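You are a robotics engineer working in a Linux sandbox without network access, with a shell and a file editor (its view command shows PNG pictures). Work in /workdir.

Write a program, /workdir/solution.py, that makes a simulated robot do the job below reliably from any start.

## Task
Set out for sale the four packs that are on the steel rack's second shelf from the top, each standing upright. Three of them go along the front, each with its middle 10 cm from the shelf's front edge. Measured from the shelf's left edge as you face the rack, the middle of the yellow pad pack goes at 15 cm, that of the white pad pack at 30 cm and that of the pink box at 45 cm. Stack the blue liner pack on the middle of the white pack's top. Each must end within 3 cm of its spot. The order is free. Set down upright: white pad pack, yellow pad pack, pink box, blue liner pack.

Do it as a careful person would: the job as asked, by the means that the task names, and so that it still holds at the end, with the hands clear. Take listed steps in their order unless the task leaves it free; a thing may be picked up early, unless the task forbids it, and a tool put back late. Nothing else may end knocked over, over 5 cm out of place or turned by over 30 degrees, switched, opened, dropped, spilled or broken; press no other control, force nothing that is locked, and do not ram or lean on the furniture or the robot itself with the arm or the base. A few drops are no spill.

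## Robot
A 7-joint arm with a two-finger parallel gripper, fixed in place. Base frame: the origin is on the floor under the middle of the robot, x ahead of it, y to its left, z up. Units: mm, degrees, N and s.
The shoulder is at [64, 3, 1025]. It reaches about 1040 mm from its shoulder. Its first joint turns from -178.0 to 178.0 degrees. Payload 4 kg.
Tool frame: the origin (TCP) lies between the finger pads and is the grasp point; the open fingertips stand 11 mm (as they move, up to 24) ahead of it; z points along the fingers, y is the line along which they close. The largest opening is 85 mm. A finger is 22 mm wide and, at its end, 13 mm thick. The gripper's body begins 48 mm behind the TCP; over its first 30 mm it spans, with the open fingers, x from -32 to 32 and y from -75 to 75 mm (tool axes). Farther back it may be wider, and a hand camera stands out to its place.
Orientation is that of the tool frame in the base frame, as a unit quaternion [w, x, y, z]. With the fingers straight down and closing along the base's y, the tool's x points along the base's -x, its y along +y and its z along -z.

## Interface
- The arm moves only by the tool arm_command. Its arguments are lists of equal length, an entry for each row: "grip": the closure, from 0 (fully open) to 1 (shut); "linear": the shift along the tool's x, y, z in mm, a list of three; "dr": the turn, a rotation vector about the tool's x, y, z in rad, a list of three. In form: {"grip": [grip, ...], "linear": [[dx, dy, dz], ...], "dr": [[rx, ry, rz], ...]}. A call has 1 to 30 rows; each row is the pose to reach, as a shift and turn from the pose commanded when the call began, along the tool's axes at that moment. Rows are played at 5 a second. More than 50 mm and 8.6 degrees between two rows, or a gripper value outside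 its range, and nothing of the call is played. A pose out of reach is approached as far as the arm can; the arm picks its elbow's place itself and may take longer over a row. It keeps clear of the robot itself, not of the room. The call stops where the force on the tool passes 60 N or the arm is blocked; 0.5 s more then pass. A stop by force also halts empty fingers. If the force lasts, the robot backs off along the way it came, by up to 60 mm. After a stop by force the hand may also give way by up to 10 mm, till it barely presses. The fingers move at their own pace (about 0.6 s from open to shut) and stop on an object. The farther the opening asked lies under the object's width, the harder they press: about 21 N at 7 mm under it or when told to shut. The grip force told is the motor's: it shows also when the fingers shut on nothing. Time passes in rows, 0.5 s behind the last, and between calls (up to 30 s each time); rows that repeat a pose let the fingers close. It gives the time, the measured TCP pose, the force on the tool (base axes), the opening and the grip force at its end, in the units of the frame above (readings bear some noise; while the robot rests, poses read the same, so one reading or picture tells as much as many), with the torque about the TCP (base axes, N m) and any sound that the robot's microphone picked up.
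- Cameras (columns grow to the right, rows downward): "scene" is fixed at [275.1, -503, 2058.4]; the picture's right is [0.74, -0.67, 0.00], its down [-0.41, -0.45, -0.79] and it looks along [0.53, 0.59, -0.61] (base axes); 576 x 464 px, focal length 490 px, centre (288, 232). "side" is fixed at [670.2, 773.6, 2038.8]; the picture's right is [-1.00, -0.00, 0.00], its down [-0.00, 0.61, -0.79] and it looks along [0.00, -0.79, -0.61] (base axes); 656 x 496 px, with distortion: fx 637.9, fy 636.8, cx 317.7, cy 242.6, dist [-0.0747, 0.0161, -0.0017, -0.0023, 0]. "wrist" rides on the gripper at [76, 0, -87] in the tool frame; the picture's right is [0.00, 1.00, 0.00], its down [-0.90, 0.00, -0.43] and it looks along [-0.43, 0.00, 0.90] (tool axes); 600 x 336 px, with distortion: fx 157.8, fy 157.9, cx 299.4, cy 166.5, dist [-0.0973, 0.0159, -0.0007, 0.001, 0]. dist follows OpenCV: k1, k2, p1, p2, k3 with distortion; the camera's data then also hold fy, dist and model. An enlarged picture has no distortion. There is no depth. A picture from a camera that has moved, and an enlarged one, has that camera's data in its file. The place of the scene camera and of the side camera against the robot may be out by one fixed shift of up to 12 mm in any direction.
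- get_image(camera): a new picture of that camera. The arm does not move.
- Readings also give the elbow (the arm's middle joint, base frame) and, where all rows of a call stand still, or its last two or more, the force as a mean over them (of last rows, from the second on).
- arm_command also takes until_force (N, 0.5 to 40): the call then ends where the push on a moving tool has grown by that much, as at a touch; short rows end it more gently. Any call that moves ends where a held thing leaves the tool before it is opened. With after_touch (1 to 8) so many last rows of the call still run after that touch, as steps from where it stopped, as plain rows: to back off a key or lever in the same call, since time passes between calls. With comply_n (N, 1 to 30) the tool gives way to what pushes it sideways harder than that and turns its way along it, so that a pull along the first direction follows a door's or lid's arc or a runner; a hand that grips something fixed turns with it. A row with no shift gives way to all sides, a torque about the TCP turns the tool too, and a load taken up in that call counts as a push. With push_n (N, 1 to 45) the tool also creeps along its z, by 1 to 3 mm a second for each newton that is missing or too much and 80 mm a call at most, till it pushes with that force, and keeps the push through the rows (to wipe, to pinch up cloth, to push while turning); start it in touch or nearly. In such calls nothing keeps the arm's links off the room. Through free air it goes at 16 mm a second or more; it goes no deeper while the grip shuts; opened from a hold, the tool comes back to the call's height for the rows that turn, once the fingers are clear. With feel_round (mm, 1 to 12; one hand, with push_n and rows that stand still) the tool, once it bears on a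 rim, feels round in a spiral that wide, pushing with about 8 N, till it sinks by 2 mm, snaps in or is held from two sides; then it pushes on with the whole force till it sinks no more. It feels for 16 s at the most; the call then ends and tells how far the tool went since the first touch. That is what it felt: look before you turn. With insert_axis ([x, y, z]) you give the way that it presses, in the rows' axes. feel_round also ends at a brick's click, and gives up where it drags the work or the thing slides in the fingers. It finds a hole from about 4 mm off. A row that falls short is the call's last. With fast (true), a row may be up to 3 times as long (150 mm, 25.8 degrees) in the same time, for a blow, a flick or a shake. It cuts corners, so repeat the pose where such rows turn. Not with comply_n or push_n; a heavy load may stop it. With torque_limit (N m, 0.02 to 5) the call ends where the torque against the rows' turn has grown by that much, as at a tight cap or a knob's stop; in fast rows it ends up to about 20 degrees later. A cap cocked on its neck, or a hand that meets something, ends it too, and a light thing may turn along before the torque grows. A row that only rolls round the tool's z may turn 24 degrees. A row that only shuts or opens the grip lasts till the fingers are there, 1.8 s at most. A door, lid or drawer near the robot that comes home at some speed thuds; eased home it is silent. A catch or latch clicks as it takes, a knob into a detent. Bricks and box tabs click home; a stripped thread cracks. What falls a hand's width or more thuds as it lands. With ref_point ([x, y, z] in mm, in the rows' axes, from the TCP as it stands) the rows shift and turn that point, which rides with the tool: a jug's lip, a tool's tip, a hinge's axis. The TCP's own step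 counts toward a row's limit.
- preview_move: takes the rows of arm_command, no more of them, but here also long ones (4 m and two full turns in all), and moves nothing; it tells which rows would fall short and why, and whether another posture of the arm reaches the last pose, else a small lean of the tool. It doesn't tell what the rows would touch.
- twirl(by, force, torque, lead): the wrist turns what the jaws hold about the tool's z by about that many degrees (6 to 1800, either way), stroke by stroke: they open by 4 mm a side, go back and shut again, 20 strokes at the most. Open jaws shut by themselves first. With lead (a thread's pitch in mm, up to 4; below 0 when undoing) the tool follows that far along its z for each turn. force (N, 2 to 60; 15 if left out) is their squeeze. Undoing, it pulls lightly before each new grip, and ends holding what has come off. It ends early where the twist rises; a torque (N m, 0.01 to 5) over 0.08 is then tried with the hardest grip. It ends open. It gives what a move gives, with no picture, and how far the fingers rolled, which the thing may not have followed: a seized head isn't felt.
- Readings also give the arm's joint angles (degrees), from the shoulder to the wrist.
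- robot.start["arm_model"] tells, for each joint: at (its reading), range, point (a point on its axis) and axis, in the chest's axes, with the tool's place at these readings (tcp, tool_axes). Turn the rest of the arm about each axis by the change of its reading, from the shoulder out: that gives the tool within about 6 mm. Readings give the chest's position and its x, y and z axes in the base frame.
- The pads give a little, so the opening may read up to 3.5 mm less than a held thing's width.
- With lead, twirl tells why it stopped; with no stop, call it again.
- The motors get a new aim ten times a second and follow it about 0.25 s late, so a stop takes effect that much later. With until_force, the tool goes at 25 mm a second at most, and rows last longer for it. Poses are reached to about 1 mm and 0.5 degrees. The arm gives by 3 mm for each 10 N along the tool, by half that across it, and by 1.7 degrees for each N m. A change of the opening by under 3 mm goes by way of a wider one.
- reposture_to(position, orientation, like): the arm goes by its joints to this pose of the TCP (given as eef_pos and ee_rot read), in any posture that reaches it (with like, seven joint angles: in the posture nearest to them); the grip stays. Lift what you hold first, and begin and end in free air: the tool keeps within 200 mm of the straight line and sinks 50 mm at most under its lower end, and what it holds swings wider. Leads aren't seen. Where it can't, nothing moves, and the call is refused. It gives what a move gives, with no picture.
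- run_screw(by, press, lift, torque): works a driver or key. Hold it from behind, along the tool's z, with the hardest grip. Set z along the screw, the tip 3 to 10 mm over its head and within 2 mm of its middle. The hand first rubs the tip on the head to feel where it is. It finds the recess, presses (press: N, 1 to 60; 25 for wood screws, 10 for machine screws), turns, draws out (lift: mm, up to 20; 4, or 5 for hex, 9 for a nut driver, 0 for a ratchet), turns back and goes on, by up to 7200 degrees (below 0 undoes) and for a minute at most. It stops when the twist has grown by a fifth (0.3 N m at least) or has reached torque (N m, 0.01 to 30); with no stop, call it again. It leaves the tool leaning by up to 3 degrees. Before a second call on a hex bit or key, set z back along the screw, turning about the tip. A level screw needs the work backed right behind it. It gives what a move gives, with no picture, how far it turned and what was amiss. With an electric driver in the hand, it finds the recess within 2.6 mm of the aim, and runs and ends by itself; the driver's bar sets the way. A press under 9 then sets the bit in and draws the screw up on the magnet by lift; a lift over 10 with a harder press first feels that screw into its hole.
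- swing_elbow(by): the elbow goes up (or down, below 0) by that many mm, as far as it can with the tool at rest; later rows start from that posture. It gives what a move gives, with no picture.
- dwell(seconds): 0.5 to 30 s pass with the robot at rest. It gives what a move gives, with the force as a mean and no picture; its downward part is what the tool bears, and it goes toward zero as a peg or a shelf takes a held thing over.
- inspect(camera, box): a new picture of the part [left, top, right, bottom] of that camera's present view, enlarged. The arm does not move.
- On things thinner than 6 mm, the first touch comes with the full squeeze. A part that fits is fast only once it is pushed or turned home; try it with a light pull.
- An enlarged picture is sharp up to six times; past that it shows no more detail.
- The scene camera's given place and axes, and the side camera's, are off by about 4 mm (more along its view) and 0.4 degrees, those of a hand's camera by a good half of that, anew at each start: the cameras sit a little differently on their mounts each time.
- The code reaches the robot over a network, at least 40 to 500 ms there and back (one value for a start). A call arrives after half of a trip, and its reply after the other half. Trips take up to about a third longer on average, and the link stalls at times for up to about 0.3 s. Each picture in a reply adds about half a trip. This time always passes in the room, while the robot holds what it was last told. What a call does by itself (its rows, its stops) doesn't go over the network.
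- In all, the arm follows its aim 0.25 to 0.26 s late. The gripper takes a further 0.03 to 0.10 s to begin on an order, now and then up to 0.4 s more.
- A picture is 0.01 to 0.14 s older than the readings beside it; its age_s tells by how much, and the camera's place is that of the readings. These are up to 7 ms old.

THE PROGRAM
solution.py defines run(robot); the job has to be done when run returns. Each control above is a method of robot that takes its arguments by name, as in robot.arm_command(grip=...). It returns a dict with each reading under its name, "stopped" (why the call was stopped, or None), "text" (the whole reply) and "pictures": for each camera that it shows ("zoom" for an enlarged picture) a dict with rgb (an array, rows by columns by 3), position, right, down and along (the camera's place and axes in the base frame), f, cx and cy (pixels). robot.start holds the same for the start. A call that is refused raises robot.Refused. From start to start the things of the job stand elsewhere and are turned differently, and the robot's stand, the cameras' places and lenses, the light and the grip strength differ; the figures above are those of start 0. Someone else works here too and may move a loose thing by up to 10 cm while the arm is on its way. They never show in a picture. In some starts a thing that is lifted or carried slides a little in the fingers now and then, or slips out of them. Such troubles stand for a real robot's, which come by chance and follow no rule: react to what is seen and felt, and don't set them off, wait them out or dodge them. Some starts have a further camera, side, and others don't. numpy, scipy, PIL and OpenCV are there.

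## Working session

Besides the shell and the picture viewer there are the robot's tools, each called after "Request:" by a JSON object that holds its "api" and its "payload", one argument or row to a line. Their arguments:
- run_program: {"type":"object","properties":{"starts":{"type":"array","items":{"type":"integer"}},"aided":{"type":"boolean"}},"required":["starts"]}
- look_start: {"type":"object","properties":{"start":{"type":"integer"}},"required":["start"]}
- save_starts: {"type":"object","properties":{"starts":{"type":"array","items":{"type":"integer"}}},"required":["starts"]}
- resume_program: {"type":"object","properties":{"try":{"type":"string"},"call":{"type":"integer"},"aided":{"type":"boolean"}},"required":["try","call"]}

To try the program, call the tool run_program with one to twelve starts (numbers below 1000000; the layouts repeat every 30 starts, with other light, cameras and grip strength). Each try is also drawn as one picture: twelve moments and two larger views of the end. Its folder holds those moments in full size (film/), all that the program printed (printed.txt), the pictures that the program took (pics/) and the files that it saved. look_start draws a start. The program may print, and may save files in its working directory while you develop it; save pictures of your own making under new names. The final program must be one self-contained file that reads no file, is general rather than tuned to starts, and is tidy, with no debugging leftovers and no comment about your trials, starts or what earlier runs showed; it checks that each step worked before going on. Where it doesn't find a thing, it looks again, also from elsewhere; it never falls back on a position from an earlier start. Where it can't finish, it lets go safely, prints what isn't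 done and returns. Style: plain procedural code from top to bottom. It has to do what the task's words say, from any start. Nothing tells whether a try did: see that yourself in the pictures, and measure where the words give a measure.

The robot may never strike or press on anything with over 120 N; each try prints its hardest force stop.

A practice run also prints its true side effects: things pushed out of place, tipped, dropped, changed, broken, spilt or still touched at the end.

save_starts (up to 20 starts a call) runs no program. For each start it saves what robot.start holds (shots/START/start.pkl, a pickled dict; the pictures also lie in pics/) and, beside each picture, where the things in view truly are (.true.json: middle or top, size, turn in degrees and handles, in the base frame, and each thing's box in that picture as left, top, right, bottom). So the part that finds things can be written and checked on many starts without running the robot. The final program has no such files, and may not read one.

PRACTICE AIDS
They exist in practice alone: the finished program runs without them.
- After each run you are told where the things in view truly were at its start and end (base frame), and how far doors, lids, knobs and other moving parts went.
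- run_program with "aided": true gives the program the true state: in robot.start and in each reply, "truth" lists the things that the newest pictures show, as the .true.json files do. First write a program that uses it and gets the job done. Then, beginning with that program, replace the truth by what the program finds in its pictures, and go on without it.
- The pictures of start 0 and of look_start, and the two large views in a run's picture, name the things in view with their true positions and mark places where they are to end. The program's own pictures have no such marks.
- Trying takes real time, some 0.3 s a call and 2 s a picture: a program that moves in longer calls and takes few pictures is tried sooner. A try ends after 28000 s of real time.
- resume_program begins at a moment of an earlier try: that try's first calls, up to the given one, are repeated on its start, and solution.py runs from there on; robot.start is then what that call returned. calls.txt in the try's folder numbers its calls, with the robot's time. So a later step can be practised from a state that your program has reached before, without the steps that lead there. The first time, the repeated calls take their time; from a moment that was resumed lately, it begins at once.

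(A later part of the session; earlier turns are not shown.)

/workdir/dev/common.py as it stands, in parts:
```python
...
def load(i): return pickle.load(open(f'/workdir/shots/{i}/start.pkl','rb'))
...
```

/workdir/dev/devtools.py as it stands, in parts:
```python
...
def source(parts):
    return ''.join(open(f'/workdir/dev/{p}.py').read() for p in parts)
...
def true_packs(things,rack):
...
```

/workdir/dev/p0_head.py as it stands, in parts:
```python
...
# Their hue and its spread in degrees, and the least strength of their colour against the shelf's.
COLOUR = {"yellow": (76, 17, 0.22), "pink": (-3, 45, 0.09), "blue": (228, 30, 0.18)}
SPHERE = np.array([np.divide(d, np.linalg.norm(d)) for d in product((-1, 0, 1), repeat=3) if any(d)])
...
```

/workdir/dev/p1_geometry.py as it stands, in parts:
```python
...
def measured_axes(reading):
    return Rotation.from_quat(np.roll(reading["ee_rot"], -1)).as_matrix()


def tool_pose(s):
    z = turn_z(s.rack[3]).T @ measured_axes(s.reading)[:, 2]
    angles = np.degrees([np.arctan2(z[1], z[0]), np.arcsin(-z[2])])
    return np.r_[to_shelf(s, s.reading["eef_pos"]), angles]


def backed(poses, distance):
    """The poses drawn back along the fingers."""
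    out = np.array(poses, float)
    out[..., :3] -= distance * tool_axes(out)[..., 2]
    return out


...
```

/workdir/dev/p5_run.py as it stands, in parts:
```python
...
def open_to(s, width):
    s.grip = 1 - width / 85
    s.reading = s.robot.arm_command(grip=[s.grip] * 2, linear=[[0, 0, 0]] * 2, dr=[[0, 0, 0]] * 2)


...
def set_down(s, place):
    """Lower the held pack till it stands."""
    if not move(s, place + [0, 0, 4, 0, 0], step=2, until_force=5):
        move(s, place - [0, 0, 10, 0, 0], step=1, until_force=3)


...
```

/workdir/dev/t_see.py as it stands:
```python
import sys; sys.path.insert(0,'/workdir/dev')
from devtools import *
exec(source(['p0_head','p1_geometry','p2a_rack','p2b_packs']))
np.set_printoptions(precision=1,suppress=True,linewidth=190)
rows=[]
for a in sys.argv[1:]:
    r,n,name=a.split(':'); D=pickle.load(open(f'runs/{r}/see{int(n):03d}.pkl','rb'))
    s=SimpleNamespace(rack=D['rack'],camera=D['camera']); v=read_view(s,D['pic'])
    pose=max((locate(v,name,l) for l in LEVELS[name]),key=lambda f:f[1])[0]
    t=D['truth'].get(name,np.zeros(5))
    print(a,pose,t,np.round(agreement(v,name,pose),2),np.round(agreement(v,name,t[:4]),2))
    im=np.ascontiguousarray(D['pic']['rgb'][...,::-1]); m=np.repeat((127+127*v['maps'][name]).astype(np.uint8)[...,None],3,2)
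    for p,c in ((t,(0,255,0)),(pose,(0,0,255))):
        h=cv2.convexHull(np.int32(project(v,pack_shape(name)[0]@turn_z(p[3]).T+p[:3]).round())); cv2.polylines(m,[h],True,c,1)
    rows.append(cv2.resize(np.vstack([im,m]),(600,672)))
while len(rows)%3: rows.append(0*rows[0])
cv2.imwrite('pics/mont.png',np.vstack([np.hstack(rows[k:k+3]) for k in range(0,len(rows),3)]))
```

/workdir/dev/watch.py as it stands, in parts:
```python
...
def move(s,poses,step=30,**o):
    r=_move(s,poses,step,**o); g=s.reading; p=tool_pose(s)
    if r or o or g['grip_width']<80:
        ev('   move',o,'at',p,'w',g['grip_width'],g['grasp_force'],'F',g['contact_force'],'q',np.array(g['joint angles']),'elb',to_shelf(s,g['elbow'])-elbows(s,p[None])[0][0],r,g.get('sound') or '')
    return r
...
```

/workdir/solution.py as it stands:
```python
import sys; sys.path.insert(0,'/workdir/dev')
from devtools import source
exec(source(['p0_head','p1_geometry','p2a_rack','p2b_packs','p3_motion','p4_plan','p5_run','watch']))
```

Request:
{"api": "run_program", "payload": {
  "starts": [14,18,0,1,2,4,8,9,11,15,16,17],
  "aided": true
}}

```text
start 14: the program ran to its end; ended at 80 s after 36 calls; force stops 0; side effects: none; picture: runs/013_start14/film.png
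truly, at the start (base frame, mm): white pad pack middle [625.0, 400.0, 1424.0], turned 0.0 degrees; third shelf's left panel top [708.0, 95.0, 1377.0], turned -90.0 degrees; yellow pad pack middle [568.0, 10.0, 1431.0], turned 0.0 degrees; pink tampon box middle [548.0, -155.0, 1427.0], turned 105.0 degrees; blue liner pack middle [727.0, -57.0, 1418.0], turned -1.0 degrees; black night pad pack middle [695.0, 179.0, 933.0], turned -74.0 degrees; bagged cloth pack middle [712.0, 192.0, 912.0], turned -61.0 degrees; blue tissue multipack middle [704.0, 188.0, 861.0], turned -88.0 degrees; black night pad pack middle [714.0, 88.0, 938.0], turned -81.0 degrees
truly, at the end (base frame, mm): white pad pack middle [625.0, 400.0, 1424.0], turned 0.0 degrees; third shelf's left panel top [708.0, 95.0, 1377.0], turned -90.0 degrees; yellow pad pack middle [568.0, 10.0, 1431.0], turned 0.0 degrees; pink tampon box middle [548.0, -155.0, 1427.0], turned 105.0 degrees; blue liner pack middle [727.0, -57.0, 1418.0], turned -1.0 degrees
Stopping, as not found standing upright: white.
Not on its spot: white, yellow, pink, blue

start 18: the program ran to its end; ended at 362 s after 137 calls; force stops 0; side effects: none; picture: runs/013_start18/film.png
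truly, at the start (base frame, mm): white pad pack middle [562.0, 54.0, 1424.0], turned 0.0 degrees; third shelf's left panel top [658.0, -155.0, 1377.0], turned -90.0 degrees; yellow pad pack middle [495.0, -249.0, 1431.0], turned 0.0 degrees; pink tampon box middle [516.0, -438.0, 1427.0], turned -72.0 degrees; blue liner pack middle [658.0, -315.0, 1418.0], turned 73.0 degrees
truly, at the end (base frame, mm): white pad pack middle [505.0, -96.0, 1424.0]; third shelf's left panel top [658.0, -155.0, 1377.0], turned -90.0 degrees; yellow pad pack middle [502.0, 55.0, 1430.0]; pink tampon box middle [503.0, -248.0, 1427.0]; blue liner pack middle [508.0, -98.0, 1510.0]
carry y [ 290. -300.  -25.]; push b [ 245. -590.  125.]; carry w [  90. -420.    0.]; carry y [ 100. -150.    0.]; carry w [ 100. -300.    0.]; carry b [ 100. -300.    0.]; carry p [ 100. -450.    0.]; All four packs are set out.

start 0: the program ran to its end; ended at 317 s after 113 calls; force stops 0; side effects: none; picture: runs/013_start0/film.png
truly, at the start (base frame, mm): white pad pack middle [751.0, 280.0, 1424.0], turned 0.0 degrees; third shelf's left panel top [858.0, 45.0, 1377.0], turned -90.0 degrees; yellow pad pack middle [703.0, -68.0, 1431.0], turned 0.0 degrees; pink tampon box middle [675.0, -170.0, 1427.0], turned 51.0 degrees; blue liner pack middle [869.0, -120.0, 1418.0], turned -20.0 degrees; upper tea carton flap middle [721.0, -133.0, 929.0], turned to 41.9 degrees (shut 0.0, open 140.0)
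truly, at the end (base frame, mm): white pad pack middle [701.0, 104.0, 1423.0]; third shelf's left panel top [858.0, 45.0, 1377.0], turned -90.0 degrees; yellow pad pack middle [700.0, 254.0, 1430.0]; pink tampon box middle [704.0, -49.0, 1427.0]; blue liner pack middle [706.0, 104.0, 1509.0]
truly, parts that move: upper tea carton flap turns from 0 (shut) to 140 (open) degrees: 41.9 at the start, 41.9 to 41.9 on the way, 41.9 at the end
carry w [ 290. -300.    0.]; carry p [  90. -660.    0.]; carry y [ 100. -150.    0.]; carry w [ 100. -300.    0.]; carry b [ 100. -300.    0.]; carry p [ 100. -450.    0.]; All four packs are set out.

start 1: the program ran to its end; ended at 248 s after 111 calls; force stops 0; side effects: none; picture: runs/013_start1/film.png
truly, at the start (base frame, mm): white pad pack middle [749.0, 325.0, 1424.0], turned 0.0 degrees; third shelf's left panel top [858.0, 45.0, 1377.0], turned -90.0 degrees; yellow pad pack middle [690.0, -42.0, 1431.0], turned 0.0 degrees; pink tampon box middle [692.0, -192.0, 1427.0], turned -7.0 degrees; blue liner pack middle [850.0, -112.0, 1418.0], turned -4.0 degrees; upper tea carton flap middle [721.0, -133.0, 929.0], turned to 41.9 degrees (shut 0.0, open 140.0)
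truly, at the end (base frame, mm): white pad pack middle [701.0, 99.0, 1423.0]; third shelf's left panel top [858.0, 45.0, 1377.0], turned -90.0 degrees; yellow pad pack middle [699.0, 249.0, 1430.0]; pink tampon box middle [703.0, -50.0, 1427.0]; blue liner pack middle [707.0, 101.0, 1508.0]
truly, parts that move: upper tea carton flap turns from 0 (shut) to 140 (open) degrees: 41.9 at the start, 41.9 to 41.9 on the way, 41.9 at the end
carry w [ 290. -300.    0.]; carry p [  90. -660.    0.]; carry y [ 100. -150.    0.]; carry w [ 100. -300.    0.]; carry b [ 100. -300.    0.]; carry p [ 100. -450.    0.]; All four packs are set out.

start 2: the program ran to its end; ended at 306 s after 125 calls; force stops 0; side effects: none; picture: runs/013_start2/film.png
truly, at the start (base frame, mm): white pad pack middle [517.0, 182.0, 1424.0], turned 45.0 degrees; third shelf's left panel top [717.0, 144.0, 1377.0], turned -45.0 degrees; yellow pad pack middle [648.0, -45.0, 1431.0], turned 45.0 degrees; pink tampon box middle [782.0, -181.0, 1427.0], turned 69.0 degrees; blue liner pack middle [856.0, -16.0, 1418.0], turned -2.0 degrees; black night pad pack middle [648.0, 194.0, 933.0], turned -29.0 degrees; bagged cloth pack middle [651.0, 215.0, 912.0], turned -16.0 degrees; black night pad pack middle [726.0, 143.0, 938.0], turned -36.0 degrees; blue tissue multipack middle [648.0, 207.0, 861.0], turned -43.0 degrees; upper tea carton flap middle [746.0, -80.0, 929.0], turned to 41.9 degrees (shut 0.0, open 140.0)
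truly, at the end (base frame, mm): white pad pack middle [568.0, 72.0, 1424.0]; third shelf's left panel top [717.0, 144.0, 1377.0], turned -45.0 degrees; yellow pad pack middle [462.0, 179.0, 1430.0]; pink tampon box middle [674.0, -33.0, 1427.0]; blue liner pack middle [576.0, 63.0, 1510.0]
truly, parts that move: upper tea carton flap turns from 0 (shut) to 140 (open) degrees: 41.9 at the start, 41.9 to 41.9 on the way, 41.9 at the end
carry w [ 290. -300.    0.]; push p [ 128. -611.  -21.]; carry y [ 100. -150.    0.]; carry b [  90. -480.    0.]; carry w [ 100. -300.    0.]; carry b [ 100. -300.    0.]; carry p [ 100. -450.    0.]; All four packs are set out.

start 4: the program ran to its end; ended at 264 s after 110 calls; force stops 0; side effects: none; picture: runs/013_start4/film.png
truly, at the start (base frame, mm): white pad pack middle [722.0, 85.0, 1424.0], turned 0.0 degrees; yellow pad pack middle [734.0, -129.0, 1431.0], turned 0.0 degrees; pink tampon box middle [707.0, -308.0, 1427.0], turned -160.0 degrees; blue liner pack middle [839.0, -226.0, 1418.0], turned 7.0 degrees; upper tea carton flap middle [721.0, -233.0, 929.0], turned to 41.9 degrees (shut 0.0, open 140.0)
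truly, at the end (base frame, mm): white pad pack middle [703.0, 3.0, 1423.0]; third shelf's left panel top [858.0, -55.0, 1377.0], turned -90.0 degrees; yellow pad pack middle [702.0, 153.0, 1430.0]; pink tampon box middle [698.0, -148.0, 1427.0]; blue liner pack middle [703.0, 1.0, 1508.0]
truly, parts that move: upper tea carton flap turns from 0 (shut) to 140 (open) degrees: 41.9 at the start, 41.9 to 41.9 on the way, 41.9 at the end
carry w [ 290. -300.    0.]; carry p [  90. -660.    0.]; carry y [ 100. -150.    0.]; carry w [ 100. -300.    0.]; carry b [ 100. -300.    0.]; carry p [ 100. -450.    0.]; All four packs are set out.

start 8: the program ran to its end; ended at 317 s after 122 calls; force stops 0; side effects: none; picture: runs/013_start8/film.png
truly, at the start (base frame, mm): white pad pack middle [745.0, -168.0, 1424.0], turned -45.0 degrees; third shelf's left panel top [639.0, -434.0, 1377.0], turned -135.0 degrees; yellow pad pack middle [470.0, -375.0, 1431.0], turned -45.0 degrees; pink tampon box middle [349.0, -554.0, 1427.0], turned -78.0 degrees; blue liner pack middle [498.0, -597.0, 1418.0], turned 166.0 degrees
truly, at the end (base frame, mm): white pad pack middle [570.0, -285.0, 1424.0]; third shelf's left panel top [639.0, -434.0, 1377.0], turned -135.0 degrees; yellow pad pack middle [674.0, -177.0, 1430.0]; pink tampon box middle [465.0, -389.0, 1427.0]; blue liner pack middle [571.0, -287.0, 1510.0]
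carry w [ 290. -300.    0.]; carry p [  90. -840.    0.]; carry y [ 100. -150.    0.]; carry w [ 100. -300.    0.]; carry b [ 103. -301.   -0.]; carry p [ 100. -450.    0.]; All four packs are set out.

start 9: the program ran to its end; ended at 247 s after 108 calls; force stops 0; side effects: none; picture: runs/013_start9/film.png
truly, at the start (base frame, mm): white pad pack middle [571.0, -248.0, 1424.0], turned -45.0 degrees; third shelf's left panel top [497.0, -505.0, 1377.0], turned -135.0 degrees; yellow pad pack middle [309.0, -432.0, 1431.0], turned -45.0 degrees; pink tampon box middle [249.0, -532.0, 1427.0], turned -59.0 degrees; blue liner pack middle [367.0, -627.0, 1418.0], turned 132.0 degrees
truly, at the end (base frame, mm): white pad pack middle [427.0, -353.0, 1424.0]; third shelf's left panel top [497.0, -505.0, 1377.0], turned -135.0 degrees; yellow pad pack middle [535.0, -251.0, 1430.0]; pink tampon box middle [320.0, -462.0, 1427.0]; blue liner pack middle [429.0, -356.0, 1508.0]
carry w [ 290. -300.    0.]; carry y [ 100. -150.    0.]; carry p [  90. -660.    0.]; carry w [ 100. -300.    0.]; carry b [ 100. -300.    0.]; carry p [ 100. -450.    0.]; All four packs are set out.

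start 11: the program ran to its end; ended at 293 s after 113 calls; force stops 0; side effects: none; picture: runs/013_start11/film.png
truly, at the start (base frame, mm): white pad pack middle [747.0, 319.0, 1424.0], turned 0.0 degrees; third shelf's left panel top [858.0, 45.0, 1377.0], turned -90.0 degrees; yellow pad pack middle [689.0, -65.0, 1431.0], turned 0.0 degrees; pink tampon box middle [721.0, -176.0, 1427.0], turned -42.0 degrees; blue liner pack middle [871.0, -111.0, 1418.0], turned 175.0 degrees; upper tea carton flap middle [721.0, -133.0, 929.0], turned to 41.9 degrees (shut 0.0, open 140.0)
truly, at the end (base frame, mm): white pad pack middle [703.0, 106.0, 1423.0]; third shelf's left panel top [858.0, 45.0, 1377.0], turned -90.0 degrees; yellow pad pack middle [703.0, 254.0, 1430.0]; pink tampon box middle [704.0, -50.0, 1427.0]; blue liner pack middle [704.0, 103.0, 1508.0]
truly, parts that move: upper tea carton flap turns from 0 (shut) to 140 (open) degrees: 41.9 at the start, 41.9 to 41.9 on the way, 41.9 at the end
carry w [ 290. -300.    0.]; carry y [ 100. -150.    0.]; carry p [  90. -660.    0.]; carry w [ 100. -300.    0.]; carry b [ 100. -300.    0.]; carry p [ 100. -450.    0.]; All four packs are set out.

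start 15: the program ran to its end; ended at 222 s after 94 calls; force stops 0; side effects: none; picture: runs/013_start15/film.png
truly, at the start (base frame, mm): white pad pack middle [609.0, 222.0, 1424.0], turned 0.0 degrees; third shelf's left panel top [708.0, 95.0, 1377.0], turned -90.0 degrees; yellow pad pack middle [567.0, -2.0, 1431.0], turned 0.0 degrees; pink tampon box middle [581.0, -153.0, 1427.0], turned 138.0 degrees; blue liner pack middle [728.0, -95.0, 1418.0], turned 143.0 degrees; upper tea carton flap middle [571.0, -83.0, 929.0], turned to 41.9 degrees (shut 0.0, open 140.0); barley tea drink box middle [641.0, -29.0, 882.0], turned -90.0 degrees; lower tea carton flap middle [571.0, -83.0, 821.0], turned to 86.0 degrees (shut 0.0, open 86.0); black night pad pack middle [714.0, 88.0, 938.0], turned -81.0 degrees; black night pad pack middle [695.0, 179.0, 933.0], turned -74.0 degrees; black night pad pack middle [745.0, 45.0, 941.0], turned -95.0 degrees; navy night pad pack middle [615.0, -227.0, 900.0], turned -92.0 degrees; bagged cloth pack middle [712.0, 192.0, 912.0], turned -61.0 degrees; white cotton pad box middle [615.0, -213.0, 852.0], turned -92.0 degrees
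truly, at the end (base frame, mm): white pad pack middle [555.0, 149.0, 1423.0]; third shelf's left panel top [708.0, 95.0, 1377.0], turned -90.0 degrees; yellow pad pack middle [551.0, 301.0, 1430.0]; pink tampon box middle [555.0, 0.0, 1427.0]; blue liner pack middle [557.0, 147.0, 1509.0]
truly, parts that move: upper tea carton flap turns from 0 (shut) to 140 (open) degrees: 41.9 at the start, 41.9 to 41.9 on the way, 41.9 at the end; lower tea carton flap turns from 0 (shut) to 86 (open) degrees: 86 at the start, 86 to 86 on the way, 86 at the end
carry w [ 290. -300.    0.]; carry y [ 100. -150.    0.]; carry w [ 100. -300.    0.]; carry b [ 100. -300.    0.]; carry p [ 100. -450.    0.]; All four packs are set out.

start 16: the program ran to its end; ended at 294 s after 117 calls; force stops 0; side effects: none; picture: runs/013_start16/film.png
truly, at the start (base frame, mm): white pad pack middle [658.0, 59.0, 1424.0], turned 0.0 degrees; third shelf's left panel top [758.0, -155.0, 1377.0], turned -90.0 degrees; yellow pad pack middle [585.0, -240.0, 1431.0], turned 0.0 degrees; pink tampon box middle [646.0, -440.0, 1427.0], turned 33.0 degrees; blue liner pack middle [758.0, -301.0, 1418.0], turned 151.0 degrees; upper tea carton flap middle [621.0, -333.0, 929.0], turned to 41.9 degrees (shut 0.0, open 140.0); lower tea carton flap middle [621.0, -333.0, 821.0], turned to 86.0 degrees (shut 0.0, open 86.0); barley tea drink box middle [691.0, -389.0, 882.0], turned -90.0 degrees; navy night pad pack middle [665.0, -477.0, 900.0], turned -92.0 degrees; white cotton pad box middle [665.0, -463.0, 852.0], turned -92.0 degrees; light blue label wet wipe pack middle [574.0, -606.0, 876.0], turned -6.0 degrees; black night pad pack middle [764.0, -162.0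, 938.0], turned -81.0 degrees
truly, at the end (base frame, mm): white pad pack middle [604.0, -99.0, 1424.0]; third shelf's left panel top [758.0, -155.0, 1377.0], turned -90.0 degrees; yellow pad pack middle [605.0, 51.0, 1430.0]; pink tampon box middle [603.0, -249.0, 1427.0]; blue liner pack middle [606.0, -99.0, 1510.0]
truly, parts that move: upper tea carton flap turns from 0 (shut) to 140 (open) degrees: 41.9 at the start, 41.9 to 41.9 on the way, 41.9 at the end; lower tea carton flap turns from 0 (shut) to 86 (open) degrees: 86 at the start, 86 to 86 on the way, 86 at the end
carry w [ 290. -300.    0.]; push p [ 196. -614.  -10.]; carry y [ 100. -150.    0.]; carry w [ 100. -300.    0.]; carry b [ 100. -300.    0.]; carry p [ 100. -450.    0.]; All four packs are set out.

start 17: the program ran to its end; ended at 212 s after 92 calls; force stops 0; side effects: none; picture: runs/013_start17/film.png
truly, at the start (base frame, mm): white pad pack middle [760.0, 56.0, 1424.0], turned 0.0 degrees; third shelf's left panel top [858.0, -155.0, 1377.0], turned -90.0 degrees; yellow pad pack middle [682.0, -261.0, 1431.0], turned 0.0 degrees; pink tampon box middle [712.0, -394.0, 1427.0], turned -57.0 degrees; blue liner pack middle [838.0, -315.0, 1418.0], turned -39.0 degrees; upper tea carton flap middle [721.0, -333.0, 929.0], turned to 41.9 degrees (shut 0.0, open 140.0); black night pad pack middle [845.0, -71.0, 933.0], turned -74.0 degrees; black night pad pack middle [864.0, -162.0, 938.0], turned -81.0 degrees; bagged cloth pack middle [862.0, -58.0, 912.0], turned -61.0 degrees
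truly, at the end (base frame, mm): white pad pack middle [704.0, -96.0, 1424.0]; third shelf's left panel top [858.0, -155.0, 1377.0], turned -90.0 degrees; yellow pad pack middle [703.0, 54.0, 1430.0]; pink tampon box middle [705.0, -248.0, 1427.0]; blue liner pack middle [705.0, -101.0, 1510.0]
truly, parts that move: upper tea carton flap turns from 0 (shut) to 140 (open) degrees: 41.9 at the start, 41.9 to 41.9 on the way, 41.9 at the end
carry w [ 290. -300.    0.]; carry y [ 100. -150.    0.]; carry w [ 100. -300.    0.]; carry b [ 100. -300.    0.]; carry p [ 100. -450.    0.]; All four packs are set out.
```

```bash
cd /workdir; cut -c1-190 runs/013_start14/events.txt; grep -h -E "^(rack|refined)" runs/013_*/events.txt | paste - -; for d in runs/013_*; do echo $d $(grep -c "see#" $d/events.txt) $(grep -c PLAN $d/events.txt) $(grep -c reposture $d/events.txt); done; grep -E "thud|slip|left the|sound|click" runs/013_*/events.txt | head
```

```text
rack (464, 576, 3) [ 456.  451. 1377.    0.] 169
refined [ 450.  449. 1377.    0.] 709 err [-0. -1.  0.  0.]
 see#5 t=18 None at [ -70. -332.  174.   30.   22.] doubt ['blue', 'pink', 'white', 'yellow'] y[-1.  0. -3.] p[-1. -1. -1.] b[-1.  1. -1.]
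 see#6 t=24 None at [ -70. -238.  176.   40.   22.] doubt ['blue', 'pink', 'white', 'yellow'] y[-0.  1. -2.] p[-1. -1. -1.]k b[-2.  1. -2.]
 see#7 t=28 yellow at [ -51. -439.  176.    0.   22.] doubt ['blue', 'pink', 'white'] y[-2.  1. -1.] p[ 0. -1. -2.] b[ 2. -1. -2.]
 see#8 t=32 pink at [-103. -606.  175.    0.   22.] doubt ['blue', 'white'] y[-2.  1. -1.]k p[-2.  1. -1.] b[1. 3. 2.]
 see#9 t=36 blue at [  81. -504.  175.    0.   22.] doubt ['white'] y[-2.  1. -1.]k p[-2.  1. -1.]k b[-1.  1.  1.]
 see#10 t=41 None at [-109. -649.  174.    0.   22.] doubt ['white'] y[-2.  1. -1.]k p[-2.  1. -1.]k b[-1.  1.  1.]k
   reposture [ 74. -28.  56.  39.  -7.  96.  28.] -> [ 63. -20.  76.  40. -35. 100.  39.] True [ -70. -509.  175.   40.   22.] t 47.7
 see#11 t=48 None at [ -70. -509.  175.   40.   22.] doubt ['white'] y[-2.  1. -1.]k p[-2.  1. -1.]k b[-1.  1.  1.]k
 see#12 t=53 None at [ -70. -240.  174.   40.   22.] doubt ['white'] y[-2.  1. -1.]k p[-2.  1. -1.]k b[-1.  1.  1.]k
 see#13 t=59 None at [-110. -651.  174.    0.   22.] doubt ['white'] y[-2.  1. -1.]k p[-2.  1. -1.]k b[-1.  1.  1.]k
 see#14 t=63 None at [ -70. -509.  175.   40.   22.] doubt ['white'] y[-2.  1. -1.]k p[-2.  1. -1.]k b[-1.  1.  1.]k
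 see#15 t=68 None at [ -69. -240.  176.   40.   22.] doubt ['white'] y[-2.  1. -1.]k p[-2.  1. -1.]k b[-1.  1.  1.]k
 see#16 t=73 None at [-109. -650.  176.    0.   22.] doubt ['white'] y[-2.  1. -1.]k p[-2.  1. -1.]k b[-1.  1.  1.]k
   reposture [ 71. -26.  53.  44. -17.  94.  30.] -> [ 55. -17.  68.  45. -44. 101.  41.] True [ -90. -430.  175.   50.   22.] t 80.0
rack (464, 576, 3) [ 597.  410. 1377.    0.] 240	refined [ 597.  400. 1377.    0.] 782 err [-3.  0.  0.  0.]
rack (464, 576, 3) [ 597.  398. 1377.   -0.] 205	refined [ 599.  399. 1377.    0.] 769 err [-1. -1.  0.  0.]
rack (464, 576, 3) [ 594.  405. 1377.    0.] 189	refined [ 599.  401. 1377.    0.] 771 err [-1.  1.  0.  0.]
rack (464, 576, 3) [ 456.  451. 1377.    0.] 169	refined [ 450.  449. 1377.    0.] 709 err [-0. -1.  0.  0.]
rack (464, 576, 3) [ 454.  442. 1377.    0.] 255	refined [ 450.  448. 1377.    0.] 773 err [ 0. -2.  0.  0.]
rack (464, 576, 3) [ 496.  188. 1377.    0.] 231	refined [ 502.  201. 1377.   -0.] 730 err [ 2.  1.  0. -0.]
rack (464, 576, 3) [ 596.  187. 1377.   -0.] 243	refined [ 602.  202. 1377.   -0.] 788 err [ 2.  2.  0. -0.]
rack (464, 576, 3) [ 388.  216. 1377.    1.] 270	refined [ 400.  202. 1377.    0.] 739 err [0. 2. 0. 0.]
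rack (464, 576, 3) [ 274.  205. 1377.   45.] 225	refined [ 283.  211. 1377.   45.] 740 err [-1. -1.  0. -0.]
rack (464, 576, 3) [ 594.  292. 1377.    0.] 281	refined [ 600.  301. 1377.    0.] 756 err [-0.  1.  0.  0.]
rack (464, 576, 3) [ 714.    5. 1377.  -45.] 252	refined [ 706.    3. 1377.  -45.] 686 err [-1.  3.  0.  0.]
rack (464, 576, 3) [ 558.  -74. 1377.  -45.] 226	refined [ 566.  -71. 1377.  -45.] 646 err [0. 0. 0. 0.]
runs/013_start0 26 1 8
runs/013_start1 27 1 6
runs/013_start11 27 1 7
runs/013_start14 12 0 2
runs/013_start15 23 1 1
runs/013_start16 26 1 15
runs/013_start17 23 1 0
runs/013_start18 36 3 4
runs/013_start2 30 2 7
runs/013_start4 26 1 5
runs/013_start8 29 2 11
runs/013_start9 26 1 2
```

```bash
cd /workdir; cat > dev/t_now.py <<'E'
import sys,re,glob
for f in sorted(glob.glob(f'/workdir/runs/{sys.argv[1]}/events.txt')):
    out=[]; last=''
    for l in open(f):
        if l.startswith(('CARRY','PUSH')):
            m=re.match(r'(\w)\w+ (\w)\w+ \[.*?\] -> \[(.*?)\]',l); last=m.group(2); goal=[float(x) for x in m.group(3).split()]; kind=m.group(1)
        for n,v in re.findall(r'\[(\w+) now \[(.*?)\]\]',l):
            v=[float(x) for x in v.split()]
            if n[0]==last: out.append(f"{kind}{n[0]}({v[0]-goal[0]:.0f},{v[1]-goal[1]:.0f},{(v[3]-goal[3]+90)%180-90:.0f}{'' if v[4]<3 else ' TILT%d'%v[4]})"); last=''
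            else: out.append(f"**{n}{v}@{l.split()[0]}**")
    print(f.split('/')[-2],' '.join(out))
E
python dev/t_now.py '013*'; python dev/t_now.py '012*'
```

```text
013_start0 Cw(-4,5,-4) Cp(10,2,6) Cy(0,4,3) Cw(-3,4,0) Cb(6,4,3) Cp(4,1,1)
013_start1 Cw(-1,-6,-7) Cp(5,0,0) Cy(-1,-1,2) Cw(-3,-1,-2) Cb(7,1,2) Cp(3,0,0)
013_start11 Cw(-3,0,-2) Cy(3,4,2) Cp(3,1,1) Cw(-1,5,-1) Cb(4,3,0) Cp(4,0,0)
013_start14 
013_start15 Cw(0,1,0) Cy(1,1,4) Cw(1,-1,2) Cb(7,-3,-3) Cp(5,0,0)
013_start16 Cw(-3,-2,1) Pp(0,13,9) Cy(5,1,3) Cw(0,1,-1) Cb(6,1,1) Cp(3,1,0)
013_start17 Cw(-2,-2,3) Cy(3,4,4) Cw(0,4,0) Cb(5,-1,-5) Cp(5,2,0)
013_start18 Cy(0,7,3) Pb(2,-3,-5) Cw(-1,3,-1) Cy(2,5,4) Cw(1,4,1) Cb(8,2,-9) Cp(3,2,1)
013_start2 Cw(-3,3,0) Pp(-2,9,2) Cy(2,0,3) Cb(3,3,4) Cw(-2,-1,-1) Cb(1,-13,-16) Cp(2,0,-1)
013_start4 Cw(-6,5,0) Cp(7,2,0) Cy(2,3,3) Cw(-1,2,-3) Cb(3,1,0) Cp(-2,2,-2)
013_start8 Cw(-3,7,-4) Cp(3,3,1) Cy(1,1,3) Cw(0,2,-1) Cb(3,2,2) Cp(3,4,1)
013_start9 Cw(-6,2,0) Cy(5,1,5) Cp(4,0,0) Cw(-3,3,0) Cb(5,2,-1) Cp(2,0,0)
012_start13 Cw(2,-6,-1) Pp(-8,-13,-5) Cy(6,-1,4) Cw(-2,-2,-3) Cb(6,-3,7) Cp(4,-2,0)
012_start14 Pw(-6,1,-8) Cy(-1,0,3) Cp(4,-3,4) Cp(6,-2,1) Py(1,-5,0)
012_start18 
012_start5 Cy(2,2,7) Pb(-3,-6,-7) Cw(-4,0,7) Cy(2,0,4) Cw(-7,1,4) Cp(6,0,0) Cb(8,-1,-11) Cp(3,0,1)
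012_start6 Cp(4,1,1) **white[184.0, -224.0, 0.0, 0.0, 0.0]@see#14** Cw(-5,2,1) Cy(5,4,2) Pb(-1,9,-2) Cw(2,3,-1) Cb(7,1,3) Cp(2,0,-1)
012_start7 Cw(-4,1,-5) Cy(2,4,3) Cp(5,-2,-7) Cw(-4,4,-2) Cb(6,2,0) Cp(4,1,-1)
```

```bash
cd /workdir; grep -A12 "CARRY blue" runs/013_start2/events.txt | tail -22 | cut -c1-210; grep -h -A3 "CARRY" runs/013_*/events.txt | grep -E "grip|move \{\}" | awk '/grip/{g=$4" "$5; t=$2; next} {for(i=1;i<=NF;i++) if($i=="w") print t, g, $(i+1), $(i+2)}' | sort -n | awk '{a[$1]=a[$1]" | "$2"/"$3">"$4"/"$5} END{for(k in a) print k, a[k]}' | cut -c1-900
```

```text
   move {'until_force': 3} at [  75. -479.   49.    0.   15.] w 36.8 6.6 F [0.3, -0.2, 1.8] q [-44.  30. -21.  40. -59.  82.  65.] elb [18.  6.  4.] stopped in row 10: the force on the tool changed by as much a
   grip 85 -> 85.4 0.1 F [-0.2, 0.1, 0.5] None 
 see#21 t=182 blue at [   2. -479.   67.    0.   15.] doubt [] w[3. 0. 2.]k y[ 0.  0. -1.]k p[ 0.  1. -1.]k [blue now [  93. -477.   -1.    4.   -1.]] b[-1. -1.  0.]
 see#22 t=187 white at [  89. -297.  175.   -0.   22.] doubt [] w[ 2.  1. -0.] y[ 0.  0. -1.]k p[ 0.  1. -1.]k b[-1. -1.  0.]k
 see#23 t=190 white at [ 182. -297.   84.    0.   22.] doubt [] w[3. 0. 2.] y[ 0.  0. -1.]k p[ 0.  1. -1.]k b[-1. -1.  0.]k
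CARRY white [ 290. -297.    0.    2.] -> [ 100. -300.    0.    0.] cost 70 pick [ 252. -298.   57.    2.   22.]
   move {'until_force': 6} at [ 252. -298.   56.    2.   22.] w 85.4 0.1 F [-0.4, -0.4, -0.5] q [-16.  19. -22.  48. -40.  64.  47.] elb [-3. -7.  1.] None 
   grip 44 -> 45.8 4.5 F [0.2, -0.2, -0.2] None 
--
CARRY blue [  93. -477.    0.    4.] -> [ 100. -300.   95.    0.] cost 79 pick [  79. -478.   61.    4.    8.]
   move {'until_force': 6} at [  79. -479.   62.    4.    8.] w 84.9 0.0 F [0.5, -0.7, -0.7] q [-46.  33. -27.  41. -63.  81.  70.] elb [6. 1. 0.] None 
   grip 35 -> 36.6 5.7 F [0.2, -0.4, 0.5] None 
   move {} at [  86. -299.  172.    0.    8.] w 36.6 4.7 F [0.0, -0.5, 0.1] q [-51.   8. -28.  55. -69.  77.  59.] elb [43. 24.  6.] None 
   move {'until_force': 5} at [  86. -300.  160.    0.    8.] w 36.6 4.8 F [1.3, 0.1, -0.7] q [-52.   7. -28.  58. -71.  77.  62.] elb [48. 27.  9.] None 
   move {'until_force': 3} at [  85. -300.  152.    0.    8.] w 36.6 4.9 F [-0.3, 0.6, 2.2] q [-53.   6. -28.  61. -72.  77.  63.] elb [52. 31. 10.] stopped in row 11: the force on the tool changed by as much a
   grip 85 -> 85.2 0.0 F [0.2, -0.5, -0.5] None 
 see#27 t=251 blue at [  11. -300.  162.    0.    8.] doubt ['blue'] w[ 3. -1.  1.]k y[ 0.  0. -1.]k p[ 0.  1. -1.]k [blue now [ 101. -313.   92.  -16.   -1.]] b[-1.  0.  1.]
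   reposture [-72.   9. -13.  28. -83. 106.  38.] -> [-78.  10. -25.  27. -77. 105.  38.] True [ -98. -283.  236.  -10.   15.] t 256.9
 see#28 t=257 blue at [ -98. -283.  236.  -10.   15.] doubt [] w[ 3. -1.  1.]k y[ 0.  0. -1.]k p[ 0.  1. -1.]k b[-12.   4.  -1.]
PLAN p(76)
 see#29 t=262 pink at [ -33. -491.  234.  -40.    8.] doubt [] w[ 3. -1.  1.]k y[ 0.  0. -1.]k p[-1.  2. -1.] b[-12.   4.  -1.]k
 see#30 t=268 pink at [  50. -572.   70.  -20.    8.] doubt [] w[ 3. -1.  1.]k y[ 0.  0. -1.]k p[ 0.  1. -1.] b[-12.   4.  -1.]k
35  | 34.4/10.0>36.3/6.8 | 35.4/7.3>36.5/6.5 | 36.4/8.8>36.2/7.7 | 36.6/5.7>36.6/4.7 | 36.9/7.8>36.4/6.8 | 36.9/9.7>36.5/7.5 | 37.0/5.8>37.0/5.2 | 37.0/8.0>36.8/7.3 | 37.2/6.5>36.8/6.8 | 37.3/8.0>36.8/6.6 | 37.8/6.8>37.1/6.0 | 37.9/7.9>37.7/7.9
44  | 45.0/5.0>45.0/4.8 | 45.0/6.2>44.9/4.7 | 45.1/5.1>45.1/3.9 | 45.1/6.7>44.7/3.7 | 45.1/7.2>45.1/4.1 | 45.2/4.7>45.2/4.2 | 45.2/5.6>45.5/4.2 | 45.3/6.4>44.7/5.9 | 45.4/5.5>44.8/4.7 | 45.5/5.7>45.5/4.6 | 45.6/6.0>45.1/4.7 | 45.7/5.0>45.1/4.5 | 45.7/5.5>45.0/5.0 | 45.7/5.7>45.2/5.3 | 45.8/4.5>45.1/4.3 | 45.9/5.7>45.1/4.2 | 45.9/6.2>45.8/5.0 | 46.2/5.6>45.5/4.7 | 46.2/6.2>45.5/3.2 | 46.3/5.4>44.3/5.4 | 46.4/5.9>45.9/4.6 | 46.5/6.5>45.6/5.1
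50  | 51.1/8.3>51.1/8.0 | 51.5/7.4>51.5/6.9 | 51.7/6.8>51.7/6.6 | 51.7/7.3>52.1/6.9 | 51.8/7.1>51.8/6.1 | 51.8/7.2>51.1/7.3 | 51.9/6.7>51.6/6.0 | 52.0/6.8>51.4/6.5 | 52.0/6.9>51.6/6.2 | 52.1/7.1>52.1/6.7 | 52.1/8.1>51.6/5.2 | 52.2/5.7>52.2/5.6 | 52.2/7.2>52.2/6.7 | 52.2/7.6>51.4/6.1 | 52.4/6.1>52.2/6.0 | 53.1/7.5>52.9/7.2 | 53.2/6.9>52.3/4.9
51  | 52.3/6.6>52.3/5.3 | 52.3/7.0>52.3/6.1 | 52.6/6.5>52.5/5.4 | 52.7/6.6>53.1/5.1 | 52.7/7.5>52.6/5.7 | 52.8/6.6>52.3/4.9 | 52.8/7.3>52.4/5.2 | 52.9/7.4>52.2/5.9 | 53.0/6.8>53.1/5.0 | 53.1/7.3>52.9/5.5 | 53.3/6.5>52.8/5.4 | 54.2/6.8>53.9/6.2
```

```bash
cd /workdir; python dev/t_see.py 013_start2:26:blue 013_start2:27:blue 013_start2:28:blue;  grep -B3 -A8 "CARRY blue" runs/013_start2/events.txt | tail -12 | head -4 | cut -c1-210; grep -h -A6 "CARRY blue.* 95\." runs/013_*/events.txt | grep "until_force': 3" | cut -c1-120
```

```text
013_start2:26:blue [  92.9 -476.8    0.     4. ] [  92.5 -476.6   -1.     4.3   -1. ] [0.9 1. ] [0.9 1. ]
013_start2:27:blue [ 100.1 -312.4   92.   -15.6] [ 101.  -312.6   92.   -16.3   -1. ] [0.9 1. ] [0.9 1. ]
013_start2:28:blue [  88.7 -308.1   92.   -17.1] [ 101.  -312.6   92.   -16.3   -1. ] [0.9 1. ] [0.9 1. ]
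   reposture [-54.   5.  -4.  40. -57.  90.  40.] -> [-64.   6. -17.  39. -54.  89.  39.] True [ -86. -392.  175.  -30.   22.] t 220.7
 see#25 t=221 blue at [ -86. -392.  175.  -30.   22.] doubt [] w[ 3. -1.  1.]k y[ 0.  0. -1.]k p[ 0.  1. -1.]k b[-1.  2. -1.]
 see#26 t=227 blue at [   5. -478.   70.    3.    8.] doubt [] w[ 3. -1.  1.]k y[ 0.  0. -1.]k p[ 0.  1. -1.]k b[ 0. -0. -0.]
CARRY blue [  93. -477.    0.    4.] -> [ 100. -300.   95.    0.] cost 79 pick [  79. -478.   61.    4.    8.]
   move {'until_force': 3} at [  84. -299.  140.    0.   15.] w 37.5 6.7 F [-0.1, 1.1, 1.5] q [149. -16. 108.  52.  54. 
   move {'until_force': 3} at [  85. -300.  138.   -0.   15.] w 36.8 7.3 F [0.1, -0.7, 0.3] q [ 46.  10.  42.  52.   4. 
   move {'until_force': 3} at [  85. -300.  138.   -0.   15.] w 36.2 7.3 F [0.3, 0.0, 0.4] q [ 19.   9.   3.  51.  21.  
   move {'until_force': 3} at [  83. -301.  137.   -0.   22.] w 36.5 7.1 F [0.6, 0.1, 2.1] q [ 28.  -2.  -9.  55.  37.  
   move {'until_force': 3} at [  82. -299.  140.   -0.   22.] w 36.3 6.8 F [-0.4, -0.6, 2.2] q [-41.   1. -18.  53. -24.
   move {'until_force': 3} at [  86. -300.  150.   -0.    8.] w 36.5 5.7 F [0.2, -0.6, 1.8] q [-65.  17. -75.  58.  21. 
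   move {'until_force': 3} at [  81. -300.  139.   -0.   22.] w 36.4 7.0 F [-0.1, -0.5, 1.6] q [ 20. -15.  30.  64.  -5.
   move {'until_force': 3} at [  85. -300.  152.    0.    8.] w 36.6 4.9 F [-0.3, 0.6, 2.2] q [-53.   6. -28.  61. -72. 
   move {'until_force': 3} at [  86. -301.  148.    0.    8.] w 37.1 5.6 F [0.0, -0.2, 0.5] q [-25.   6. -30.  61.   8. 
   move {'until_force': 3} at [  89. -302.  150.   -0.    8.] w 37.0 5.3 F [-0.1, 0.6, 2.5] q [-137.   -2. -118.   66.  
   move {'until_force': 3} at [  83. -299.  139.    0.   22.] w 36.8 6.3 F [0.3, -0.6, -0.2] q [ 31. -14.  45.  61.  37.
```

View /workdir/pics/mont.png

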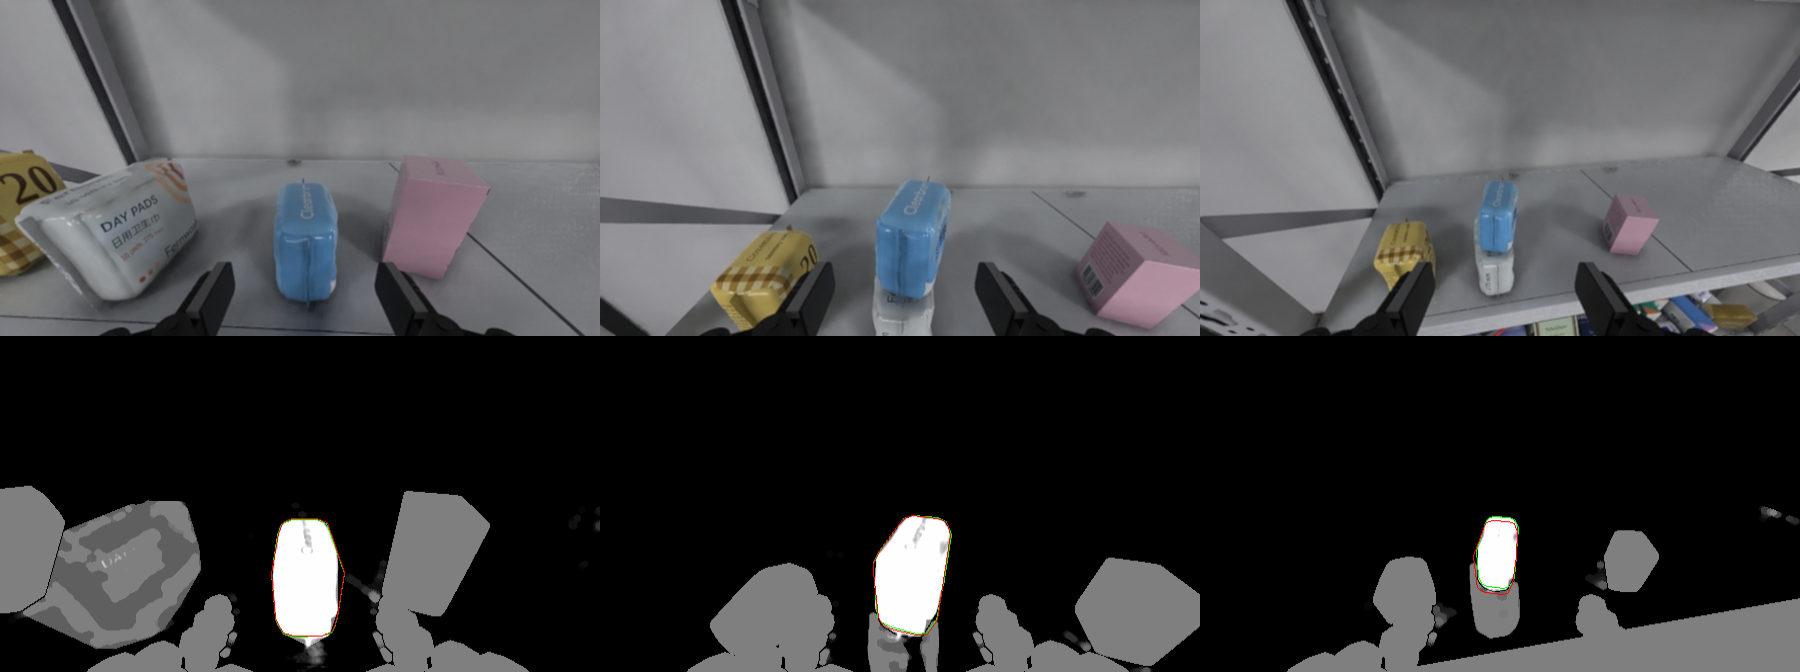

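```bash
cd /workdir; grep -n -E " 2(2[0-9]|3[0-9]|4[0-9]|5[0-2])\.[0-9] s" runs/013_start2/calls.txt; cp solution.py /tmp/stub.py; python - <<'E'
import pickle
D=pickle.load(open('/workdir/runs/013_start2/see026.pkl','rb')); print(D['rack'].tolist(),D['before'],D['camera'])
E
```

```text
89:89 220.7 s reposture_to
90:90 221.0 s inspect
91:91 226.6 s arm_command
92:92 226.8 s inspect
93:93 230.8 s arm_command
94:94 234.8 s arm_command
95:95 236.3 s arm_command
96:96 241.4 s arm_command
97:97 243.8 s arm_command
98:98 246.8 s arm_command
99:99 248.3 s arm_command
100:100 250.9 s arm_command
101:101 251.1 s inspect
[283.01001042990583, 211.16692777583543, 1377.0, 44.959375] {'white': array([ 1.00685912e+02, -3.01381159e+02,  0.00000000e+00, -3.20488962e-02]), 'yellow': array([ 102.79176871, -149.7066266 ,    0.        ,    2.29647539]), 'pink': array([ 126.69458906, -601.509397  ,    0.        ,  -19.94417373]), 'blue': array([  91.8977459 , -474.18674953,    0.        ,    2.84372696])} (array([ 75.8580375,  -2.07425  , -86.199625 ]), array([[-1.700e-03,  1.000e+00, -2.000e-04],
       [-9.026e-01, -1.600e-03, -4.306e-01],
       [-4.306e-01, -6.000e-04,  9.026e-01]]))
```

```bash
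cd /workdir; cat > solution.py <<'E'
import sys; sys.path.insert(0,'/workdir/dev')
from devtools import *
exec(source(['p0_head','p1_geometry','p2a_rack','p2b_packs','p3_motion','p4_plan','p5_run']))
np.set_printoptions(precision=1,suppress=True,linewidth=200)
def run(robot):
    st=robot.start
    s=SimpleNamespace(robot=robot,reading=st,rack=np.array([283.01,211.167,1377,44.959]),aim=(np.array(st['eef_pos']),measured_axes(st)),grip=1-35/85)
    def tell(tag):
        g=robot.inspect(camera='wrist',box=[150,100,450,268]); P=true_packs(g['truth'],s.rack)
        print(tag,tool_pose(s),P.get('blue'),s.reading['grip_width'],s.reading['contact_force'])
        if tag=='grasp': print([t for t in g['truth'] if 'liner' in t['name']])
    tell('grasp')
    for p in ([79,-478,77,4,8],[86,-415,77,0,8],[86,-415,172,0,8],[86,-300,172,0,8]):
        move(s,np.array(p,float),step=15); tell('leg')
    set_down(s,np.array([86,-300,156,0,8.])); tell('down')
    open_to(s,85); tell('open')
    move(s,backed(tool_pose(s),75),step=10); tell('back')
E
```

```text
(no output)
```

Request:
{"api": "resume_program", "payload": {
  "try": "013_start2",
  "call": 95,
  "aided": true
}}

```text
start 2: the program ran to its end; ended at 251 s after 16 calls; force stops 0; side effects: none; picture: runs/014_start2/film.png
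truly, at the start (base frame, mm): white pad pack middle [517.0, 182.0, 1424.0], turned 45.0 degrees; third shelf's left panel top [717.0, 144.0, 1377.0], turned -45.0 degrees; yellow pad pack middle [648.0, -45.0, 1431.0], turned 45.0 degrees; pink tampon box middle [782.0, -181.0, 1427.0], turned 69.0 degrees; blue liner pack middle [856.0, -16.0, 1418.0], turned -2.0 degrees; black night pad pack middle [648.0, 194.0, 933.0], turned -29.0 degrees; bagged cloth pack middle [651.0, 215.0, 912.0], turned -16.0 degrees; black night pad pack middle [726.0, 143.0, 938.0], turned -36.0 degrees; blue tissue multipack middle [648.0, 207.0, 861.0], turned -43.0 degrees; upper tea carton flap middle [746.0, -80.0, 929.0], turned to 41.9 degrees (shut 0.0, open 140.0)
truly, at the end (base frame, mm): white pad pack middle [570.0, 71.0, 1424.0]; third shelf's left panel top [717.0, 144.0, 1377.0], turned -45.0 degrees; yellow pad pack middle [460.0, 179.0, 1430.0]; pink tampon box middle [799.0, -123.0, 1427.0]; blue liner pack middle [567.0, 73.0, 1508.0]
truly, parts that move: upper tea carton flap turns from 0 (shut) to 140 (open) degrees: 41.9 at the start, 41.9 to 41.9 on the way, 41.9 at the end
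grasp [  79.  -478.2   60.9    3.8    8.1] [  99.2 -475.2   -1.    11.4   -1. ] 35.9 [0.3, 0.6, 0.3]
[{'name': 'blue liner pack', 'centre': [689.0, -55.0, 1417.0], 'corners': [[733.0, -19.0, 1424.0], [703.0, -1.0, 1396.0], [644.0, -91.0, 1397.0], [672.0, -109.0, 1398.0]], 'top_z': 1457.0}]
leg [  79.6 -477.8   75.9    4.     8.2] [  99.2 -475.2   14.    11.2   -1. ] 35.9 [-0.3, 0.2, -1.0]
leg [  85.9 -414.8   75.6    0.3    8. ] [ 104.8 -413.    12.     7.2   -1. ] 35.9 [-0.6, -0.8, -1.0]
leg [  85.9 -415.1  170.9    0.3    8.2] [ 104.1 -413.7  107.     5.4   -1. ] 35.9 [0.8, -0.2, -0.4]
leg [  85.  -299.4  171.1    0.2    8. ] [ 103.3 -298.4  107.     5.2   -1. ] 35.9 [0.2, 0.0, -0.4]
down [  85.2 -298.7  151.4    0.3    8. ] [ 104.  -297.7   88.     5.3   -1. ] 35.9 [-0.3, -0.5, 1.1]
open [  85.1 -298.7  151.5    0.3    8. ] [ 103.3 -298.4   90.     3.7   -1. ] 85.2 [-0.4, 0.0, -0.2]
back [  10.3 -299.5  161.5    0.2    8.2] [ 103.3 -298.4   90.     3.7   -1. ] 85.2 [0.1, -0.6, -0.2]
```

```bash
cd /workdir; cp /tmp/stub.py solution.py; sed -i 's/"blue": (228, 30, 0.18)/"blue": (228, 30, 0.3)/' dev/p0_head.py; python dev/t_see.py 013_start14:5:white 013_start14:6:white 013_start14:12:white 013_start14:11:white 013_start14:7:white 012_start14:10:white;  python dev/t_all.py blue '010*' '012*' '013*' '011_start1*'
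```

```text
013_start14:5:white [126.1 -68.1   0.  -30.1] [169. -50.   0.   0.   0.] [0.8 0.4] [0.6 0.3]
013_start14:6:white [101.8 -49.5   0.  -44.1] [169. -50.   0.   0.   0.] [0.9 0.4] [0.9 0.3]
013_start14:12:white [101.9 -47.5   0.  -36.3] [169. -50.   0.   0.   0.] [1.  0.4] [0.9 0.3]
013_start14:11:white [162.3 -81.1   0.   -0.8] [169. -50.   0.   0.   0.] [0.8 0.3] [1.  0.1]
013_start14:7:white [168.4 -58.3   0.   15.8] [169. -50.   0.   0.   0.] [0.8 0.3] [0.7 0.2]
012_start14:10:white [161.  -72.7   0.    0.3] [169. -50.   0.   0.   0.] [0.7 0.4] [0.9 0.3]
010_start3:032:blue [-8.2  0.2  3.   3.3] 0.85 0.97
010_start3:044:blue [-8.   3.7  0.   0.2] 0.74 0.97
010_start3:047:blue [-10.3  -1.    0.    5. ] 0.86 0.94
012_start5:038:blue [-3.   0.2  1.   7.2] 0.91 0.98
012_start6:037:blue [-10.8   1.7   3.   -2.2] 0.73 0.97
013_start11:031:blue [-11.3   1.1   2.   -3.6] 0.72 0.97
013_start2:028:blue [-13.4   2.2   0.    0.4] 0.81 0.94
013_start2:034:blue [-14.3   1.8   0.    0.1] 0.79 0.93
013_start4:023:blue [-174.4  -15.2   92.    75. ] 0.0 0.0
013_start4:030:blue [-7.9  0.2  3.  -0.5] 0.78 0.97
013_start8:023:blue [-197.7   -7.1   92.   -44.4] 0.0 0.0
013_start9:030:blue [-9.3  2.2  2.  -3.7] 0.85 0.92
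011_start19:033:blue [-12.8  -1.4   2.   -2.4] 0.7 0.95
('blue', 'high') 72 mean [-2.9 -0.   0.6 84.2 98.7] sd [3.2 1.7 2.6 5.  4.2] max [14.3  3.7  7.2] min [70.2 80.9]
('blue', 'low') 54 mean [-8.8 -0.3  1.  78.5 94.4] sd [34.9  2.7 12.  16.5 18.6] max [197.7  15.2  75. ] min [0. 0.]
```

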